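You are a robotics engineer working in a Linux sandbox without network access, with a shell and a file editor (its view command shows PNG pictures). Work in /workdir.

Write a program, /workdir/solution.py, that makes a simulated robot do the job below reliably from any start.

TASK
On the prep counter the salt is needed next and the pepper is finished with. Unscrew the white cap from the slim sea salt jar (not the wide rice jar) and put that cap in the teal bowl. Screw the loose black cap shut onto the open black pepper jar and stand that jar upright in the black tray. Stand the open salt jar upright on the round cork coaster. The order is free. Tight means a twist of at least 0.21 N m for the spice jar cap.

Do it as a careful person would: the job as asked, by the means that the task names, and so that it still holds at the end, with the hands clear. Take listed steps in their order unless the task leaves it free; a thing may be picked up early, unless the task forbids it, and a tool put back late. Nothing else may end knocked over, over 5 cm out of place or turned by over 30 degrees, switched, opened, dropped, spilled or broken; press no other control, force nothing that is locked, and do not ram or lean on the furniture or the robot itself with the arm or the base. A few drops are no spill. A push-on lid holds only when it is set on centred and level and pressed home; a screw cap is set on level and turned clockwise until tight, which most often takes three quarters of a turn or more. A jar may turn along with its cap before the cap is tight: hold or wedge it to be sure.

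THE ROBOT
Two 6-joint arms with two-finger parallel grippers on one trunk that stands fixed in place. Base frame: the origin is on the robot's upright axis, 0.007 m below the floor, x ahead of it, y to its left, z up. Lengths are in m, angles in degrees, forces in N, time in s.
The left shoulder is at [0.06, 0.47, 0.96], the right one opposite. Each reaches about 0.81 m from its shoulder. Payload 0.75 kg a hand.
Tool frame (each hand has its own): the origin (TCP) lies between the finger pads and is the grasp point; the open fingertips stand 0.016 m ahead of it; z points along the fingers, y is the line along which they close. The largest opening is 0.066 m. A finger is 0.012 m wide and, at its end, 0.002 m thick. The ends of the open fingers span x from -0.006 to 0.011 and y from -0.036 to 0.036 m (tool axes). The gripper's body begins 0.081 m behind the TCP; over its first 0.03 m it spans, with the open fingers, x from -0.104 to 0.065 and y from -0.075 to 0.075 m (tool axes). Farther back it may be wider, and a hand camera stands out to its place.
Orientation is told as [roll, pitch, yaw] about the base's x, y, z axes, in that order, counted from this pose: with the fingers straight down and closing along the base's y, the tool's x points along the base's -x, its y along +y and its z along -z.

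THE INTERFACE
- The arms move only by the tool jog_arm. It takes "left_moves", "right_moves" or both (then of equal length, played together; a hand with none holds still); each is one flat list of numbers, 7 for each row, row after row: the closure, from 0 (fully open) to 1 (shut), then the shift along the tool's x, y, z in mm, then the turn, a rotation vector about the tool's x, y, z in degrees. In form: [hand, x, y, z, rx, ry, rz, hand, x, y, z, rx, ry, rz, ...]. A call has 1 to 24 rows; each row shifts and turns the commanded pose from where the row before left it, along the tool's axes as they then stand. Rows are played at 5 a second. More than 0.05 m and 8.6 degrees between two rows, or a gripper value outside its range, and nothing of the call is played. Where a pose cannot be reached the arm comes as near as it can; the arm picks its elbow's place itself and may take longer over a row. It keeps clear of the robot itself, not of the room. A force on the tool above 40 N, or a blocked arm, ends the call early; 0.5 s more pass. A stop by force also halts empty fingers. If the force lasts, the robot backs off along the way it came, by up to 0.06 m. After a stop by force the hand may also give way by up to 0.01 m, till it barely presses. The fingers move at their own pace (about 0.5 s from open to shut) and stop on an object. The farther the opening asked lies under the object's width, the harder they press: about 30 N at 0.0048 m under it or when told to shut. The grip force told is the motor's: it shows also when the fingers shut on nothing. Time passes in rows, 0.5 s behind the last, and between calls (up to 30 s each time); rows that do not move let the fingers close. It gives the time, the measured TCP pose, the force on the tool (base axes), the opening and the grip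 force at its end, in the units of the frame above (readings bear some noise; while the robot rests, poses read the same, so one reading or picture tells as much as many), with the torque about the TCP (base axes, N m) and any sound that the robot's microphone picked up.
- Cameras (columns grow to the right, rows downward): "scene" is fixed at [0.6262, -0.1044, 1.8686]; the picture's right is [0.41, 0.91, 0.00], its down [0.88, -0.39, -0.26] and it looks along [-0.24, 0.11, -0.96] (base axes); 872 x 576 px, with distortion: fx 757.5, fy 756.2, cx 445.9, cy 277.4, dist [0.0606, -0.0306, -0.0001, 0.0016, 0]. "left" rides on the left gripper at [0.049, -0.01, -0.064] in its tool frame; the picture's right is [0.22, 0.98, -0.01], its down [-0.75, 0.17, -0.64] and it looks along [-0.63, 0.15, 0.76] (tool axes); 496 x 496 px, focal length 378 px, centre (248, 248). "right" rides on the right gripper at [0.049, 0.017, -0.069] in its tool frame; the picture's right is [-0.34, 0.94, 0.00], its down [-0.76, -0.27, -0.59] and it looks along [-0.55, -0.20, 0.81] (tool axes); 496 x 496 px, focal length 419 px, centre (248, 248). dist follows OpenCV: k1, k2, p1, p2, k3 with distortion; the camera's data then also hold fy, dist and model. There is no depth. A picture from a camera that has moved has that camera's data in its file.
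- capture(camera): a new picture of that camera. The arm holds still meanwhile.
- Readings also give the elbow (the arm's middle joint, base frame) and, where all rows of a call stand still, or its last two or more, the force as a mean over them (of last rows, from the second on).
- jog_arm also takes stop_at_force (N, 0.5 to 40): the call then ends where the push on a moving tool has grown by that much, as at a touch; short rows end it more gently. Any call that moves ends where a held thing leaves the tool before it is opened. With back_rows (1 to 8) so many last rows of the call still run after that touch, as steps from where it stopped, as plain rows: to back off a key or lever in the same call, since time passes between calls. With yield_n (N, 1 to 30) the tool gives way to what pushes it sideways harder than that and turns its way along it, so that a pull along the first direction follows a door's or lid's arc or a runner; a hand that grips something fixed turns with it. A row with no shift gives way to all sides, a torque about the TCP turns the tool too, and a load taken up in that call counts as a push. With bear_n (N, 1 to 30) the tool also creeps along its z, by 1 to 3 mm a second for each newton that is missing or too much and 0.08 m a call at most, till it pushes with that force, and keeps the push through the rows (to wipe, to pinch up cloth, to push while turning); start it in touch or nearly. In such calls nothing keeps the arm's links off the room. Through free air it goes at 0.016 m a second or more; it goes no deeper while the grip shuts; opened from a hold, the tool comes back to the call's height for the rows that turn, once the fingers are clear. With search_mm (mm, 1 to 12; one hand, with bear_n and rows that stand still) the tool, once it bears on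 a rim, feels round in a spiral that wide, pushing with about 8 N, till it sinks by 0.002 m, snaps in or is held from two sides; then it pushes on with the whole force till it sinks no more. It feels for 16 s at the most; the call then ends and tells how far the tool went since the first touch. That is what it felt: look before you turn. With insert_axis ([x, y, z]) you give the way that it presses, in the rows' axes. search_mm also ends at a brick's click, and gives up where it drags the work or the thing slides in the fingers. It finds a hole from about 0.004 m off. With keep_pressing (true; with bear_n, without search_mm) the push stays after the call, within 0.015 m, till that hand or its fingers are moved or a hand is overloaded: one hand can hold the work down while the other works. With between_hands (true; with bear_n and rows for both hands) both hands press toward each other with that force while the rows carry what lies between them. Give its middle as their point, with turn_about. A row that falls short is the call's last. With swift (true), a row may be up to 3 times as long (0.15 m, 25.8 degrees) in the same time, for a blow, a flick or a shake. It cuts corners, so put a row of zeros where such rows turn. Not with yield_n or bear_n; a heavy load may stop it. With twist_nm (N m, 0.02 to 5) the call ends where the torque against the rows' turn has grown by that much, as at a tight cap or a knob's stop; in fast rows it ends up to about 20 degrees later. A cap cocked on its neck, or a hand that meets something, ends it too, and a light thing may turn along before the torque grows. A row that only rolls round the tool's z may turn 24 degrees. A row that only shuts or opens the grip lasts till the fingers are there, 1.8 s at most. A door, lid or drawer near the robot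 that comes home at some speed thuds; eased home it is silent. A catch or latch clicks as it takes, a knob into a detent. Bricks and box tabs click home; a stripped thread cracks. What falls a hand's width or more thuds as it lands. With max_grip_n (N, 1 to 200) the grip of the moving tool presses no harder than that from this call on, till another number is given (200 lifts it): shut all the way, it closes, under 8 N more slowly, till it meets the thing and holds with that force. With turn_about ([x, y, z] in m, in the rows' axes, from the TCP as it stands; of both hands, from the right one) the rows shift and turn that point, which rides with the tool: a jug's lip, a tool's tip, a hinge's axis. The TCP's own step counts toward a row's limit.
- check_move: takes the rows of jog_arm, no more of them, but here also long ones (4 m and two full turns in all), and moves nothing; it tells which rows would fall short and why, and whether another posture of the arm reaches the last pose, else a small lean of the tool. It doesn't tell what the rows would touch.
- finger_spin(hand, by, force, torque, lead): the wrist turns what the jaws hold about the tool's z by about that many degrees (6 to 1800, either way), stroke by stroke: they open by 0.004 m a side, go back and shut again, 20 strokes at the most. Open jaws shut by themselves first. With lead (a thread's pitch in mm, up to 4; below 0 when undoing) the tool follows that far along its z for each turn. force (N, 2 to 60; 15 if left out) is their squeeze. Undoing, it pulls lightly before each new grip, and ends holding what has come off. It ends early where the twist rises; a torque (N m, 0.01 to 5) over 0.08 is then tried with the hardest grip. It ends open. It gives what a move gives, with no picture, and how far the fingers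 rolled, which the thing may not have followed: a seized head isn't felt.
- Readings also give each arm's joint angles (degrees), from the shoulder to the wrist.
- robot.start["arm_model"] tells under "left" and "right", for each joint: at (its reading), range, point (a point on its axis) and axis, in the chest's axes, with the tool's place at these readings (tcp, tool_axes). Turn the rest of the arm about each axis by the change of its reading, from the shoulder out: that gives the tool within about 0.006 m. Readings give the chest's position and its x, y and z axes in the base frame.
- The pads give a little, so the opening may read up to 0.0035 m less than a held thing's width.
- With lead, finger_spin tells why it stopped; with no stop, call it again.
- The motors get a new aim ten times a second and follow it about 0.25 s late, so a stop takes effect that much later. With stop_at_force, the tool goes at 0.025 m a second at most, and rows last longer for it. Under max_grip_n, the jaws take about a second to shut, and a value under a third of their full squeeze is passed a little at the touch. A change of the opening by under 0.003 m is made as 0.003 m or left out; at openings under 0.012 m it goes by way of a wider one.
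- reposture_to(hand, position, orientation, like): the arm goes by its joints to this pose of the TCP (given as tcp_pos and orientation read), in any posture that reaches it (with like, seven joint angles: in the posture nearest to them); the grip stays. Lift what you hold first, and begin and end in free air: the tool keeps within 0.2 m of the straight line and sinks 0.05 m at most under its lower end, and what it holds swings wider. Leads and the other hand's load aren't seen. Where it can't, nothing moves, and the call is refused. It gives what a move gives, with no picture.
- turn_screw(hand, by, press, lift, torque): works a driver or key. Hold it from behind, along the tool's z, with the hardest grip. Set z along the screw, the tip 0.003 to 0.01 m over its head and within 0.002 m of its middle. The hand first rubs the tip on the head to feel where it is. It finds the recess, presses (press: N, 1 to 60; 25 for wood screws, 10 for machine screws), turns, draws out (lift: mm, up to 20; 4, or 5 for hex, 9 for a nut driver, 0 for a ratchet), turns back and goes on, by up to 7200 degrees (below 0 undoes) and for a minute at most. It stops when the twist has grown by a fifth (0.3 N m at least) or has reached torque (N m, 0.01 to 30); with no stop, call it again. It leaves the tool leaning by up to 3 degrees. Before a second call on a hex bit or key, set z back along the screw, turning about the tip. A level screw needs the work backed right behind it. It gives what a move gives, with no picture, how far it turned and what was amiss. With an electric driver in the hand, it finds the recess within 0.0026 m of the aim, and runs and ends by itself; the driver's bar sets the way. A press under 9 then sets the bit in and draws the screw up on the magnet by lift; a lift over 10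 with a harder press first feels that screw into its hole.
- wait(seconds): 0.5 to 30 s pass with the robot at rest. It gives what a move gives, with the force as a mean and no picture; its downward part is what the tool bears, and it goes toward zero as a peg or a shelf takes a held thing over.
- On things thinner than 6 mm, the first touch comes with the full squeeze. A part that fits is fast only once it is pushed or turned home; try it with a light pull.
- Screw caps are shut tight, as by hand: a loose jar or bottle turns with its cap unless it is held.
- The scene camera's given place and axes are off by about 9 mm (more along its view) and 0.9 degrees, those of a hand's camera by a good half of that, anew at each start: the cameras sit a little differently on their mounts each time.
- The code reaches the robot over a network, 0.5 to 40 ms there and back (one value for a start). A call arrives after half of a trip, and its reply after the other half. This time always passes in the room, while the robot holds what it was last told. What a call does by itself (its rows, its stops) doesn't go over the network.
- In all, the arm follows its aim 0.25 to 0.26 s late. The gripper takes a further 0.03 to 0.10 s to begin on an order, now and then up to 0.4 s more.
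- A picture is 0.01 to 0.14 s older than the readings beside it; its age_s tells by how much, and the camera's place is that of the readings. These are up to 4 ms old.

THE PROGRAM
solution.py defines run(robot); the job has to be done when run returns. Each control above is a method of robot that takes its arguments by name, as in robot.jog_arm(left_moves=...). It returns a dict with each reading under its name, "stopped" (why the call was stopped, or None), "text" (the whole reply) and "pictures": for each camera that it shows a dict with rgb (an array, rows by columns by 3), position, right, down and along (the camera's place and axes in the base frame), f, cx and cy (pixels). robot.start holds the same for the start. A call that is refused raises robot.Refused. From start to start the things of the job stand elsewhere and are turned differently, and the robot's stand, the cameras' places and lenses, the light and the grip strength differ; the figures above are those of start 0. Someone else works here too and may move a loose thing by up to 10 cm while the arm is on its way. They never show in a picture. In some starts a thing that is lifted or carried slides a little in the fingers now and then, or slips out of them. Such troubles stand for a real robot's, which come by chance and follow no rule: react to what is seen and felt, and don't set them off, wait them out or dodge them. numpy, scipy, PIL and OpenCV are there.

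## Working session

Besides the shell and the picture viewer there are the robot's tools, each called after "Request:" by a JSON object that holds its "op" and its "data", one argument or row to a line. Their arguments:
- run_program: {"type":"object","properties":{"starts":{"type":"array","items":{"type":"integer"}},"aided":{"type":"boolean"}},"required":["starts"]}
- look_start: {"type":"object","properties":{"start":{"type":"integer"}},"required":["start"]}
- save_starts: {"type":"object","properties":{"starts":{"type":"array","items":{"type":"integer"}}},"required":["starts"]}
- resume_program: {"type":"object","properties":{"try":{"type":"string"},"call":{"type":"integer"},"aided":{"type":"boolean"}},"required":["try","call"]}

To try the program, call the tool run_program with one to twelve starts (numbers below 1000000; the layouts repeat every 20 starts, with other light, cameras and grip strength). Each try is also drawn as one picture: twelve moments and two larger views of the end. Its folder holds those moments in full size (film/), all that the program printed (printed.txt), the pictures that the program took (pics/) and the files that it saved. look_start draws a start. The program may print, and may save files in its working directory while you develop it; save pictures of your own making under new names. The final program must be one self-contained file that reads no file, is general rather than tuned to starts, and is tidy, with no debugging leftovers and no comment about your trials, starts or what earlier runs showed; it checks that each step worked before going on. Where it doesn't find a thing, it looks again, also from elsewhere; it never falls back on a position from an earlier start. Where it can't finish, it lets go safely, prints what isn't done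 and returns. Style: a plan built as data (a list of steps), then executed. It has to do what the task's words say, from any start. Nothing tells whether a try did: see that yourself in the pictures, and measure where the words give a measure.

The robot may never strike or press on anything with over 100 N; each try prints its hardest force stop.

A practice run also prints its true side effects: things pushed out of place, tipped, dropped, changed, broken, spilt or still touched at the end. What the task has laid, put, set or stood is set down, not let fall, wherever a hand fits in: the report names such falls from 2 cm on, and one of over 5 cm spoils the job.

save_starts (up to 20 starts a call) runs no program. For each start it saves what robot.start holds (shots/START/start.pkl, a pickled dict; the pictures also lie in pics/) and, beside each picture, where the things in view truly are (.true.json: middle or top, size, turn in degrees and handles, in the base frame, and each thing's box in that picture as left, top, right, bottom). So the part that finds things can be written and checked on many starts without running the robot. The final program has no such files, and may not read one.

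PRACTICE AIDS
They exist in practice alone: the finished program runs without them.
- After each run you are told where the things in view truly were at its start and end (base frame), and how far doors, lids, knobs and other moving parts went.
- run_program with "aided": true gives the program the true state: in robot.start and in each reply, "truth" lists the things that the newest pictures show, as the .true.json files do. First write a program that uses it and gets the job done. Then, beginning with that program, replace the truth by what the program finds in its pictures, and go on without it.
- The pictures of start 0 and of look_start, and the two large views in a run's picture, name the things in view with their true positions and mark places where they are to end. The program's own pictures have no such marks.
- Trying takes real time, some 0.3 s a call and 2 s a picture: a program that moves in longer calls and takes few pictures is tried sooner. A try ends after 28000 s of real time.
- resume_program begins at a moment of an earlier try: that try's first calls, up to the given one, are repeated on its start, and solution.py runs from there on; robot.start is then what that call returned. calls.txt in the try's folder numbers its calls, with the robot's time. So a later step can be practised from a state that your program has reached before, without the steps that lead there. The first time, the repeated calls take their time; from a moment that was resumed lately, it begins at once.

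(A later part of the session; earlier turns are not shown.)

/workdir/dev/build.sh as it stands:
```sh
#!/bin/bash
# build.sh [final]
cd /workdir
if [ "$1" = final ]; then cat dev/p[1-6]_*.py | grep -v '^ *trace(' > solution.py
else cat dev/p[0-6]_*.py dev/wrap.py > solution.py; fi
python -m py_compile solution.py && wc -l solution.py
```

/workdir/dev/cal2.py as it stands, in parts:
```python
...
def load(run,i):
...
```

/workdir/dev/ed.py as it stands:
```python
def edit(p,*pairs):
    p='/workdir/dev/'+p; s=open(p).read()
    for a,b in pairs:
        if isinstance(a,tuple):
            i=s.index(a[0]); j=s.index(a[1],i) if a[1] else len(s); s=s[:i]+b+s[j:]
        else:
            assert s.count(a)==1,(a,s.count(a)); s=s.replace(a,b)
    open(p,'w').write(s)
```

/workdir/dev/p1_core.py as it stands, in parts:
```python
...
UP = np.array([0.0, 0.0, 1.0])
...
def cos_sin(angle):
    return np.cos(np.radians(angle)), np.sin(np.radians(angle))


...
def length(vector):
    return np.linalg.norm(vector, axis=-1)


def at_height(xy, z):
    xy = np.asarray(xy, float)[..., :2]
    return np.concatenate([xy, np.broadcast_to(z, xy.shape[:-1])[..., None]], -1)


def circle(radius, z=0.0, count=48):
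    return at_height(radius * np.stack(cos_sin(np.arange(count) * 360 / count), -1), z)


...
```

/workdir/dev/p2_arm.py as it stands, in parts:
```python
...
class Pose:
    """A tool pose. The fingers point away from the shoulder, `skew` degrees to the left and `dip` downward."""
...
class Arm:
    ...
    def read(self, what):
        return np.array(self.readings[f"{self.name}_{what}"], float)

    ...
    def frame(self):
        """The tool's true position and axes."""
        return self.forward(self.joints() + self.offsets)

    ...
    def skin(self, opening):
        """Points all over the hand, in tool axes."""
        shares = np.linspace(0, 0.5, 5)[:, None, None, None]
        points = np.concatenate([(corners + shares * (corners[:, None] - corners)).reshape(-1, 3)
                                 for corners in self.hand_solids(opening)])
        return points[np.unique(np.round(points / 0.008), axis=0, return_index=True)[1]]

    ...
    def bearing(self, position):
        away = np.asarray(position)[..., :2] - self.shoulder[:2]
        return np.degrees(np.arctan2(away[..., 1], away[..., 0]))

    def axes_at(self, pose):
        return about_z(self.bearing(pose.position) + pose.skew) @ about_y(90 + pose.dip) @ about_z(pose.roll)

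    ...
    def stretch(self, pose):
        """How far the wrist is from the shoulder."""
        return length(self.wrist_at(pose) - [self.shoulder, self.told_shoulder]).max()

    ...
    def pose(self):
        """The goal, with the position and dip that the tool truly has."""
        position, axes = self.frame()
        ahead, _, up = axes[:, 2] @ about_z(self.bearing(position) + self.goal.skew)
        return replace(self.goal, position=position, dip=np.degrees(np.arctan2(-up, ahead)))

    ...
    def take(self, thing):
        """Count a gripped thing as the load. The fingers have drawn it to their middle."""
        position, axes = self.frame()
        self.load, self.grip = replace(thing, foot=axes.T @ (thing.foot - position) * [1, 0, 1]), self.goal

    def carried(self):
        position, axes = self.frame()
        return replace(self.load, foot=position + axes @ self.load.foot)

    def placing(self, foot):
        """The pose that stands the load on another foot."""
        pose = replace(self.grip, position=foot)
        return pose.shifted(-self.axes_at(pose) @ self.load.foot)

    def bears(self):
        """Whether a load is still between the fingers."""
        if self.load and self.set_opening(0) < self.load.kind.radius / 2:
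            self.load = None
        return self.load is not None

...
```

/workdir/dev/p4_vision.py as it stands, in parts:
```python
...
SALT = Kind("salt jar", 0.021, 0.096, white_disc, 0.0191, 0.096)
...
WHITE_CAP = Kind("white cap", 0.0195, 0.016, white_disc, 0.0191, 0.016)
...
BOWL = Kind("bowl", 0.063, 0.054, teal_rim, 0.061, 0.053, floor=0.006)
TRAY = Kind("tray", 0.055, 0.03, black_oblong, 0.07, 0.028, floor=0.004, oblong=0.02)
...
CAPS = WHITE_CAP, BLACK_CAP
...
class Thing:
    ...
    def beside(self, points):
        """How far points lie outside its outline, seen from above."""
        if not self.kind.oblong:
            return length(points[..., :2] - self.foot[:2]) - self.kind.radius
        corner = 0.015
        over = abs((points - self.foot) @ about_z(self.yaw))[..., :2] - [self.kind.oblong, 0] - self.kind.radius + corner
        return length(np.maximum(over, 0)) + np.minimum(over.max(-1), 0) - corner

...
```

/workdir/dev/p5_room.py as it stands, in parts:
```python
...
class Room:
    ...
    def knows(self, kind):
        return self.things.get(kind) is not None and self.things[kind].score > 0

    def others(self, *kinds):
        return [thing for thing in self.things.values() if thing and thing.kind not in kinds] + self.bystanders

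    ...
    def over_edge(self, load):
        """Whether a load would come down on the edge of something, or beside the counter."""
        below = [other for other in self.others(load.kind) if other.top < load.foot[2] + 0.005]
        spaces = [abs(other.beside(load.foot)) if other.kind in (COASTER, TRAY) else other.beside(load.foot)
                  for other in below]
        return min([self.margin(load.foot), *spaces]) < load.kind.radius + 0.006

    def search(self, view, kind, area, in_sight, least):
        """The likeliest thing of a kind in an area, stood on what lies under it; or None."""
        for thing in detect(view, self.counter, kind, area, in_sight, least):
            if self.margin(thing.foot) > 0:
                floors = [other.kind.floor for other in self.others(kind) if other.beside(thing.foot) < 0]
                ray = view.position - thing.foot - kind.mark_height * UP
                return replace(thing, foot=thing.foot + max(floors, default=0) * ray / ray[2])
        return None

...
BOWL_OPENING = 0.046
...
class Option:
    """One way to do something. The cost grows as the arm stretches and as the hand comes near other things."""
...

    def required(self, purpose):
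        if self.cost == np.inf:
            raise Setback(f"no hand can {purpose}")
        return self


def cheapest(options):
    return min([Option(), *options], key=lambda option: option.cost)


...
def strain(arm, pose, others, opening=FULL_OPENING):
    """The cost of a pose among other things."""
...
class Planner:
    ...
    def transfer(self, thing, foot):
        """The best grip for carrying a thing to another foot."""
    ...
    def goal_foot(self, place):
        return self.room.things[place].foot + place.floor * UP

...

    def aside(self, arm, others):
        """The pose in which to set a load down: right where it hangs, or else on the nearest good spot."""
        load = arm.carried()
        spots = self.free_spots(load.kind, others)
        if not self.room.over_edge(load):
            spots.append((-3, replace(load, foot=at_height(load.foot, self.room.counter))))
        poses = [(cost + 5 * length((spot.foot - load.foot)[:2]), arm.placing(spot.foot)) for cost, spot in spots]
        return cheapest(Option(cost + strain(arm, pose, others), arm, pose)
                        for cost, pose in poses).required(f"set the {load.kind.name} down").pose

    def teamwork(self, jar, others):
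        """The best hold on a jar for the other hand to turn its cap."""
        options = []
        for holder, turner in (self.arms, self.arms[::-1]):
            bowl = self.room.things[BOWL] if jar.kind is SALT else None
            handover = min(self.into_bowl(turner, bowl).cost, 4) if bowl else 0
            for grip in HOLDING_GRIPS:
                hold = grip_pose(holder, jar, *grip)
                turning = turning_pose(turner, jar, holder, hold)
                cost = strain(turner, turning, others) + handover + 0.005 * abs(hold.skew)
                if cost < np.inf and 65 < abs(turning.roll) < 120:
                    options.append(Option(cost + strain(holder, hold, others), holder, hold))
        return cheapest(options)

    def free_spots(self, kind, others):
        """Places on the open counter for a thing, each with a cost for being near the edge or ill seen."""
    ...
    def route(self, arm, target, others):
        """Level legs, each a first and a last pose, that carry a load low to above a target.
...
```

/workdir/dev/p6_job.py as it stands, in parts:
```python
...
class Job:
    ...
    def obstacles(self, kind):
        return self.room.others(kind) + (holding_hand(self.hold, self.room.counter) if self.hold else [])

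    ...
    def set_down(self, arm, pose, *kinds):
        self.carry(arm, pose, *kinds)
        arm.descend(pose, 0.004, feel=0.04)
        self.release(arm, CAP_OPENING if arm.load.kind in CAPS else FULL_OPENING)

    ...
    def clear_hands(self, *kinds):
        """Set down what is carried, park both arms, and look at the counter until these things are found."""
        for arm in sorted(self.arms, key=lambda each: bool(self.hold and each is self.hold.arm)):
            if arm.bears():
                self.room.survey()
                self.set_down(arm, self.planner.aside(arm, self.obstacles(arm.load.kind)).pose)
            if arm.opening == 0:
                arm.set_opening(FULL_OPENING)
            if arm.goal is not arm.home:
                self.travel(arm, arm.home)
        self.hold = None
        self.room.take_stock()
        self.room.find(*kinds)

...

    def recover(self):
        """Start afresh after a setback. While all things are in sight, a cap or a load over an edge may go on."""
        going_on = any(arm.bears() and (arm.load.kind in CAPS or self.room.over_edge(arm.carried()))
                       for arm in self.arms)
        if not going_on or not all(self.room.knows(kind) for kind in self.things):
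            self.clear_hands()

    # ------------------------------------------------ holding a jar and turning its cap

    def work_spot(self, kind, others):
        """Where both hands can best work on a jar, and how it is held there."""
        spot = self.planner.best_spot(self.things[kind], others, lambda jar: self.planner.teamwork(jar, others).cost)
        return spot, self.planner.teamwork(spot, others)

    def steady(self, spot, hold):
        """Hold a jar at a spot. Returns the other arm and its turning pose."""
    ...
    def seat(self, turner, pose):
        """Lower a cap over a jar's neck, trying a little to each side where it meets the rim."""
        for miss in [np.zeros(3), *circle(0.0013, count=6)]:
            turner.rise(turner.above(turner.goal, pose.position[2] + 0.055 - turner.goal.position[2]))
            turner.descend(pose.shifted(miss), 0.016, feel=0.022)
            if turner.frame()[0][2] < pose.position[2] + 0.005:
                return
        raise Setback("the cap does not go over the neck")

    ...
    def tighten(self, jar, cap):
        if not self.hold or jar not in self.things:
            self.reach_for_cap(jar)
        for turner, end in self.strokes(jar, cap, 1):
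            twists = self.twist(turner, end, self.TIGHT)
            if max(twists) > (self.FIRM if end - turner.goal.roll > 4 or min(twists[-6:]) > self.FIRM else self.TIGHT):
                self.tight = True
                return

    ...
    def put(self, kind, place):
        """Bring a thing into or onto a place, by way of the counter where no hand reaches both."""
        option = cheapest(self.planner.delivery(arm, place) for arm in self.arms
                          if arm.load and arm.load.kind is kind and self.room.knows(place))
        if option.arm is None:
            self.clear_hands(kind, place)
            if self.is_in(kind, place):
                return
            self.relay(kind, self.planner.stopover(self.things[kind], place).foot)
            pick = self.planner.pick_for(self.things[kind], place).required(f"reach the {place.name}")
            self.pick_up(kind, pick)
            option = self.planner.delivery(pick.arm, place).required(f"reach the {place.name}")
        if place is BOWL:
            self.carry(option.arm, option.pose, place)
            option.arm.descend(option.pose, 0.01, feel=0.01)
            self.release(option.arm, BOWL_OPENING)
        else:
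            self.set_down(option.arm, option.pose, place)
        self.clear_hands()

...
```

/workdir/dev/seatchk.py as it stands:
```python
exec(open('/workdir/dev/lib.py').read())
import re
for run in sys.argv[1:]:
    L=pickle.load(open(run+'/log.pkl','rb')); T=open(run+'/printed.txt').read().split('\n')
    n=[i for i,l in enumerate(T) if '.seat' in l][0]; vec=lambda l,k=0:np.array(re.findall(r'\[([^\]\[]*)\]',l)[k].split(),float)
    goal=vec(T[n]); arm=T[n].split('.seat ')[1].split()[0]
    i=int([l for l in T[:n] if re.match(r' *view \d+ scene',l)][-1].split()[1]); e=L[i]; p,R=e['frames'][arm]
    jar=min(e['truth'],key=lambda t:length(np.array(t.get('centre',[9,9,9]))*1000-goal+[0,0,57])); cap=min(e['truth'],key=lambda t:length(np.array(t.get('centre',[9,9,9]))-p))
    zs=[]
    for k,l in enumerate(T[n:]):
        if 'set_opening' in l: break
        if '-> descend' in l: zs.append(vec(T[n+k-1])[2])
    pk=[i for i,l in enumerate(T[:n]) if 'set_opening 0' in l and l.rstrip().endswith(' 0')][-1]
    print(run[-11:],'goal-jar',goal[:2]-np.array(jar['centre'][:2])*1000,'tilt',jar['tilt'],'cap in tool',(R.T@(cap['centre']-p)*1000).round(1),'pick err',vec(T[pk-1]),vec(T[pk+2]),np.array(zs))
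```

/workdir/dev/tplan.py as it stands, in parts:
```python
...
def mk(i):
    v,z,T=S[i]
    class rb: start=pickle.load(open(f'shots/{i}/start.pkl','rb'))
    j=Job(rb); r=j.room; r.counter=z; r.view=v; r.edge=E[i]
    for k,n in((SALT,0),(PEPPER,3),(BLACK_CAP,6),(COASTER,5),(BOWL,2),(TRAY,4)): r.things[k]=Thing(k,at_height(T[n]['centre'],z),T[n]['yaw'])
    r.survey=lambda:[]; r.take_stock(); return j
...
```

```bash
cd /workdir; for r in runs/026_* runs/027_*; do echo -n "${r:5} "; grep -h '^measure pepper' $r/printed.txt | cut -c20-50 | tr '\n' ' '; grep -h '^measure black' $r/printed.txt | tail -1 | cut -c18-48| tr '\n' ' '; grep -h '^measure salt' $r/printed.txt | tail -1 | cut -c17-47| tr '\n' ' '; python dev/seatchk.py $r | sed 's/.*\] \[/[/'; done
```

```text
026_start20 [1.871 2.358 0.711] -7 216 334   [-0.523 -0.587  0.405] 6 118 1  [-1.683  1.956 -0.541] 2 83 86 [1.1]
026_start21 [ 1.252 -5.009 -1.382] 4 260 33  [-0.198 -1.164 -1.905] 19 119   [0.39  0.459 0.782] 1 86 86 co [0.8]
026_start23 [-0.181 -0.187 -1.414] 3 238 33  [-0.391  0.295 -1.969] 13 121   [ 0.831 -0.003  0.106] 1 80 86 [1.8]
026_start24 [-1.02  -0.973 -1.016] 4 209 33  [-0.226 -0.179 -0.796] 6 101 1  [-2.009  2.142  0.587] -2 85 8 [11.2  0.5]
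026_start25 [-0.292  0.484 -0.418] -1 208 3  [-0.87  -0.523 -0.293] 3 97 14  [-0.753  0.278 -0.8  ] 10 80 8 [0.7]
026_start26 [ 0.472  0.203 -1.136] 7 233 33  [ 0.049  0.311 -1.041] 17 124   [-4.052  2.004  0.415] 2 57 86 [11.5 10.6 11.3 11.9 12.   0.3]
026_start27 [-1.546 -0.061 -1.295] 2 246 33  [-0.723  0.527 -1.767] 12 122   [0.217 0.053 0.436] 0 86 86 co [1.4]
026_start28 [ 0.285 -0.363 -0.215] -4 220 3  [ 0.398 -0.131 -0.787] 10 114   [-0.184  0.672  0.199] 7 77 86 [0.9]
026_start29 [ 0.719 -2.178  0.268] -7 234 3  [ 0.566 -0.351  0.261] 5 119 1  [-1.106  2.955 -0.124] 3 59 86 [1.]
026_start30 [-0.48   2.099 -0.766] 0 223 33  [-0.972  0.28  -1.081] 12 106   [ 0.254 -0.065 -0.107] 4 77 86 [2.]
027_start20 [-0.603 -1.556  0.258] -3 225 3  [0.481 0.409 0.271] 9 125 140   [-1.661  1.851 -0.828] 3 77 86 [16.3 16.1 16.1 16.  16.3  4.6]
027_start22 [-0.059 -1.031 -0.274] 0 268 33  [ 1.164  0.007 -0.389] 10 126   [-1.872  3.288  0.268] 4 82 86 [1.8]
027_start27 [-1.252 -0.205 -2.046] 7 263 33  [-1.58   0.72  -1.933] 12 119   [ 0.661 -0.253  0.363] 0 86 86 [2.4]
027_start31 [-0.278 -2.233  0.135] -3 245 3  [ 0.403  0.868 -0.313] 11 117   [-3.218  4.065  0.081] 2 85 86 [12.  11.6 11.6  0.5]
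027_start32 [-1.347 -0.38  -1.601] 9 248 33  [-0.12   0.423 -1.75 ] 20 120   [-0.385  0.684  0.017] 3 85 86 [1.5]
027_start33 [-0.971  1.409 -1.007] -2 201 3  [-0.403 -0.43  -1.281] 6 98 14  [-0.031  0.104  0.601] -1 83 8 [3.]
027_start34 [ 0.695  0.693 -1.006] 2 231 33  [-0.565 -0.096 -1.619] 15 118   [-0.103 -0.429  0.574] 3 83 86 [0.9]
027_start35 [-1.534 -0.1   -1.149] 2 219 33  [-0.452 -0.321 -1.575] 10 103   [ 0.783 -0.357  0.336] 4 84 86 [0.5]
027_start36 [ 0.27  -0.115 -0.446] -1 219 3  [0.362 0.346 0.902] 2 107 140   [-0.698  0.67   0.278] 4 77 86 [3.2]
027_start37 [ 1.024 -1.762 -1.023] -1 254 3  [-0.292 -0.375 -1.341] 11 122   [ 1.599 -1.    -0.549] 2 81 86 [1.3]
027_start38 [-1.61  -1.542 -0.408] -4 236 3  [-0.833 -0.286 -1.147] 4 109 1  [ 2.169 -2.278 -0.216] -2 83 8 [2.4]
027_start39 [0.448 0.608 0.664] -10 258 334  [-0.657 -0.1    0.564] 4 127 1  [-1.193 -0.152  0.783] 6 61 86 [3.1]
```

```bash
cd /workdir && cat > dev/tbowl.py <<'EOF'
src=open('dev/tplan.py').read().split("def one")[0]; exec(src)
def one(i):
    j=mk(i); r=j.room; T=r.things; out=[f'{i:2d}']; arm=j.arms[1]; middle=T[BOWL].foot; others=r.others(WHITE_CAP)
    outward = at_height(cos_sin(arm.bearing(middle)), 0); out.append('d%.3f'%length((middle-arm.shoulder)[:2]))
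    for rolls in ((0,),(160,-160)):
        poses = [Pose(middle + shift * outward + height * UP, dip, roll) for height in np.arange(0.029, 0.064, 0.002) for roll in rolls
                 for shift in (-0.005, 0, -0.01, 0.005, -0.015, 0.01, -0.02) for dip in range(84, 29, -3)]
        o=cheapest(Option(0.3 * strain(arm, pose, others, BOWL_OPENING) + 50 * (pose.position[2] - middle[2] - 0.035), arm, pose) for pose in poses)
        p=o.pose; sk=p.position+arm.skin(BOWL_OPENING)@arm.axes_at(p).T; far=arm.skin(BOWL_OPENING)[:,2]<-.09
        out.append('| h%.0f dip%.0f roll%.0f shift%.0f st%.3f fall%.0f low%.0f'%((p.position[2]-r.counter)*1000,p.dip,p.roll,(p.position-middle)@outward*1000,arm.stretch(p),(p.position[2]-r.counter)*1000-11*np.sin(np.radians(p.dip))-14,(sk[far,2].min()-r.counter)*1000))
    return ' '.join(out)
print('\n'.join(Pool(2).map(one,range(20))))
EOF
time python dev/tbowl.py; grep -h 'carry left P.*bowl\|carry right P.*bowl' runs/027_*/printed.txt
```

```text
 0 d0.674 | h43 dip60 roll0 shift-5 st0.592 fall19 low106 | h43 dip57 roll160 shift5 st0.591 fall20 low70
 1 d0.712 | h51 dip51 roll0 shift-10 st0.596 fall28 low79 | h57 dip51 roll-160 shift-15 st0.593 fall34 low69
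 2 d0.685 | h45 dip57 roll0 shift-5 st0.592 fall22 low80 | h47 dip54 roll160 shift5 st0.593 fall24 low67
 3 d0.645 | h33 dip66 roll0 shift10 st0.595 fall9 low104 | h35 dip66 roll160 shift5 st0.591 fall11 low84
 4 d0.702 | h51 dip51 roll0 shift-10 st0.587 fall28 low102 | h53 dip51 roll160 shift-5 st0.593 fall30 low65
 5 d0.630 | h31 dip69 roll0 shift10 st0.590 fall7 low105 | h31 dip72 roll160 shift5 st0.595 fall7 low94
 6 d0.703 | h51 dip54 roll0 shift-10 st0.595 fall28 low106 | h53 dip48 roll160 shift10 st0.596 fall31 low57
 7 d0.644 | h33 dip66 roll0 shift10 st0.592 fall9 low86 | h35 dip66 roll160 shift5 st0.588 fall11 low84
 8 d0.657 | h39 dip60 roll0 shift10 st0.588 fall15 low102 | h39 dip63 roll-160 shift5 st0.594 fall15 low81
 9 d0.625 | h29 dip72 roll0 shift10 st0.593 fall5 low95 | h29 dip72 roll160 shift10 st0.593 fall5 low92
10 d0.611 | h29 dip72 roll0 shift10 st0.582 fall5 low106 | h29 dip75 roll160 shift5 st0.587 fall4 low99
11 d0.729 | h55 dip45 roll0 shift-10 st0.594 fall33 low97 | h61 dip42 roll160 shift-5 st0.591 fall40 low50
12 d0.692 | h47 dip54 roll0 shift-5 st0.589 fall24 low102 | h49 dip51 roll-160 shift5 st0.590 fall26 low61
13 d0.649 | h35 dip63 roll0 shift10 st0.591 fall11 low102 | h35 dip66 roll160 shift5 st0.596 fall11 low84
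14 d0.696 | h47 dip54 roll0 shift-5 st0.592 fall24 low76 | h49 dip51 roll-160 shift5 st0.593 fall26 low61
15 d0.735 | h57 dip42 roll0 shift-10 st0.589 fall36 low94 | h61 dip42 roll160 shift-5 st0.595 fall40 low50
16 d0.671 | h41 dip63 roll0 shift-5 st0.597 fall17 low91 | h41 dip60 roll160 shift5 st0.596 fall17 low76
17 d0.704 | h51 dip51 roll0 shift-10 st0.589 fall28 low102 | h53 dip51 roll160 shift-5 st0.595 fall30 low65
18 d0.719 | h53 dip48 roll0 shift-10 st0.592 fall31 low77 | h59 dip45 roll160 shift-5 st0.590 fall37 low56
19 d0.641 | h33 dip66 roll0 shift10 st0.591 fall9 low104 | h33 dip69 roll160 shift5 st0.596 fall9 low89
#324 t358 .carry left P([672.  199.9 948.3] 60/0/0) bowl
#184 t213 .carry left P([659.5 148.1 948.9] 54/0/0) bowl
#216 t239 .carry left P([673.8 248.4 931.1] 63/0/0) bowl
#221 t242 .carry left P([692.8 130.1 952.4] 45/0/0) bowl
#217 t241 .carry left P([684.3 180.3 946.9] 54/0/0) bowl
#224 t252 .carry left P([684.3 180.3 946.9] 54/0/0) bowl
#188 t212 .carry left P([621.9 126.6 942.4] 63/0/0) bowl
#210 t238 .carry left P([634.   91.5 948.7] 54/0/0) bowl
#211 t237 .carry left P([703.6 136.7 948.2] 42/0/0) bowl
#230 t255 .carry left P([606.5  90.8 942.1] 60/0/0) bowl
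#166 t194 .carry left P([666.8 134.9 960.2] 51/0/0) bowl
#231 t268 .carry left P([631.8  50.  951.3] 48/0/0) bowl
#260 t287 .carry left P([597.5 100.6 935.1] 63/0/0) bowl
real	0m34.569s
user	0m58.841s
sys	0m3.328s
```

```bash
cd /workdir && cat > /tmp/e.py <<'EOF'
exec(open('/workdir/dev/ed.py').read())
edit('p6_job.py',
("*circle(0.0013, count=6)]:","*circle(0.0013, count=6), *circle(0.0026, count=10)]:"),
("            if turner.frame()[0][2] < pose.position[2] + 0.005:\n","            if turner.frame()[0][2] < pose.position[2] + 0.007:\n"),
("""            if max(twists) > (self.FIRM if end - turner.goal.roll > 4 or min(twists[-6:]) > self.FIRM else self.TIGHT):
""","""            gave_way = end - turner.goal.roll > 4 or min(twists[-6:]) > self.FIRM
            if max(twists) > (self.FIRM if gave_way else self.TIGHT):
"""),
("self.planner.aside(arm, self.obstacles(arm.load.kind)).pose)","self.planner.aside(arm, self.obstacles(arm.load.kind)))"),
)
EOF
python /tmp/e.py && dev/build.sh; cat > dev/troute.py <<'EOF'
src=open('dev/tplan.py').read().split("def one")[0]; exec(src)
for i in (7,12):
    j=mk(i); r=j.room; P=j.planner; T=r.things
    o=P.transfer(T[SALT],P.goal_foot(TRAY)); a=o.arm; a.goal=o.pose; a.frame=lambda a=a:(a.goal.position,a.axes_at(a.goal)); a.take(T[SALT])
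    t=time.time(); R=P.route(a,a.placing(P.goal_foot(TRAY)),r.others(SALT)); print(time.time()-t)
    for f,l in R:
        a.goal=l; t=time.time(); p=P.aside(a,r.others(SALT)); print((l.position-[0,0,r.counter])*1000,r.over_edge(a.carried()),(p.position-l.position)*1000,round(time.time()-t,1))
EOF
python dev/troute.py
```

```text
1797 solution.py
0.40666961669921875
[495.27 104.36  65.88] False [  0.   0. -15.] 0.2
[484.55 121.73  65.88] False [  0.   0. -15.] 0.2
[473.82 139.09  65.88] False [  0.   0. -15.] 0.2
[463.09 156.45  65.88] False [  0.   0. -15.] 0.2
[452.36 173.82  65.88] False [  0.   0. -15.] 0.2
[441.64 191.18  95.88] True [ 38.36 -41.18 -45.  ] 0.2
[430.91 208.55  95.88] True [ 49.09 -58.55 -45.  ] 0.2
[420.18 225.91  95.88] True [ 59.82 -75.91 -45.  ] 0.2
[409.45 243.27  95.88] False [100.55  26.73 -45.  ] 0.2
[398.73 260.64  95.88] False [  0.   0. -45.] 0.2
[388.   278.    95.88] False [  0.   0. -45.] 0.2
0.4161405563354492
[421.55  86.45  65.88] False [  0.   0. -15.] 0.2
[431.09 104.91  65.88] False [  0.   0. -15.] 0.2
[440.64 123.36  65.88] False [  0.   0. -15.] 0.2
[450.18 141.82  65.88] False [  0.   0. -15.] 0.2
[459.73 160.27  65.88] False [  0.   0. -15.] 0.2
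[469.27 178.73  95.88] False [-19.27 -43.73 -45.  ] 0.2
[478.82 197.18  95.88] True [-28.82 -62.18 -45.  ] 0.2
[488.36 215.64  95.88] True [-38.36 -80.64 -45.  ] 0.2
[497.91 234.09  95.88] False [-47.91 -99.09 -45.  ] 0.2
[507.45 252.55  95.88] False [  0.   0. -45.] 0.2
[517.   271.    95.88] False [  0.   0. -45.] 0.2
```

```bash
cd /workdir && cat > /tmp/e.py <<'EOF'
exec(open('/workdir/dev/ed.py').read())
edit('p5_room.py',
("""    def search(self, view""",'''    def floor_under(self, thing):
        """How high above the counter a thing comes to stand."""
        return max((other.kind.floor for other in self.others(thing.kind) if other.beside(thing.foot) < 0), default=0)

    def search(self, view'''),
("""                floors = [other.kind.floor for other in self.others(kind) if other.beside(thing.foot) < 0]
""",""),
("max(floors, default=0) * ray","self.floor_under(thing) * ray"),
(("    def aside(self","    def teamwork"),'''    def straight_down(self, arm, others):
        """Setting a load down right where it hangs."""
        load = arm.carried()
        pose = arm.placing(at_height(load.foot, self.room.counter + self.room.floor_under(load)))
        return Option() if self.room.over_edge(load) else Option(strain(arm, pose, others), arm, pose)

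    def aside(self, arm, others):
        """Setting a load down on the nearest good spot."""
        poses = [(cost, arm.placing(spot.foot)) for cost, spot in self.free_spots(arm.load.kind, others)]
        return cheapest(Option(cost + strain(arm, pose, others) + 5 * length(pose.position - arm.goal.position),
                               arm, pose) for cost, pose in poses)

'''),
("""    def required(self, purpose):
        if self.cost == np.inf:""","""    def __bool__(self):
        return bool(self.cost < np.inf)

    def required(self, purpose):
        if not self:"""),
)
edit('p6_job.py',
("""                self.set_down(arm, self.planner.aside(arm, self.obstacles(arm.load.kind)))
""","""                others = self.obstacles(arm.load.kind)
                way = self.planner.straight_down(arm, others) or self.planner.aside(arm, others)
                self.set_down(arm, way.required(f"set the {arm.load.kind.name} down").pose)
"""),
(('''    def recover(self):''',"    # ------------------------------------------------ holding a jar"),
'''    def recover(self):
        """Start afresh after a setback.

        While no thing is missing, a cap stays in the hand, and so does a jar that cannot be set down where it is.
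        """
        going_on = any(arm.load.kind in CAPS or not self.planner.straight_down(arm, self.obstacles(arm.load.kind))
                       for arm in self.arms if arm.bears())
        if not going_on or not all(self.room.knows(kind) for kind in self.things):
            self.clear_hands()

'''),
("        if option.arm is None:\n","        if not option:\n"),
)
EOF
python /tmp/e.py && dev/build.sh && sed -i 's/p=P.aside(a,r.others(SALT)); print/p=(P.straight_down(a,r.others(SALT)) or P.aside(a,r.others(SALT))).pose; print/' dev/troute.py && python dev/troute.py; grep -n "self.hold\b" dev/p6_job.py
```

```text
1810 solution.py
0.4103875160217285
[495.27 104.36  65.88] False [  0.   0. -15.] 0.0
[484.55 121.73  65.88] False [  0.   0. -15.] 0.0
[473.82 139.09  65.88] False [  0.   0. -15.] 0.0
[463.09 156.45  65.88] False [  0.   0. -15.] 0.0
[452.36 173.82  65.88] False [  0.   0. -15.] 0.0
[441.64 191.18  95.88] True [ 38.36 -41.18 -45.  ] 0.2
[430.91 208.55  95.88] True [ 49.09 -58.55 -45.  ] 0.2
[420.18 225.91  95.88] True [ 59.82 -75.91 -45.  ] 0.2
[409.45 243.27  95.88] False [  0.   0. -41.] 0.0
[398.73 260.64  95.88] False [  0.   0. -41.] 0.0
[388.   278.    95.88] False [  0.   0. -41.] 0.0
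0.38982152938842773
[421.55  86.45  65.88] False [  0.   0. -15.] 0.0
[431.09 104.91  65.88] False [  0.   0. -15.] 0.0
[440.64 123.36  65.88] False [  0.   0. -15.] 0.0
[450.18 141.82  65.88] False [  0.   0. -15.] 0.0
[459.73 160.27  65.88] False [  0.   0. -15.] 0.0
[469.27 178.73  95.88] False [-19.27 -43.73 -45.  ] 0.2
[478.82 197.18  95.88] True [-28.82 -62.18 -45.  ] 0.2
[488.36 215.64  95.88] True [-38.36 -80.64 -45.  ] 0.2
[497.91 234.09  95.88] False [  0.   0. -41.] 0.0
[507.45 252.55  95.88] False [  0.   0. -41.] 0.0
[517.   271.    95.88] False [  0.   0. -41.] 0.0
18:        self.hold = None        # the option by which a hand is holding a jar steady
27:        return self.room.others(kind) + (holding_hand(self.hold, self.room.counter) if self.hold else [])
120:        for arm in sorted(self.arms, key=lambda each: bool(self.hold and each is self.hold.arm)):
130:        self.hold = None
162:        self.hold = replace(hold, pose=pose)
175:        turner = self.partner(self.hold.arm)
176:        middle = turning_pose(turner, self.things[kind], self.hold.arm, self.hold.pose)
207:        seat, holder = turner.pose(), self.hold.arm
276:        if not self.hold or jar not in self.things:
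```

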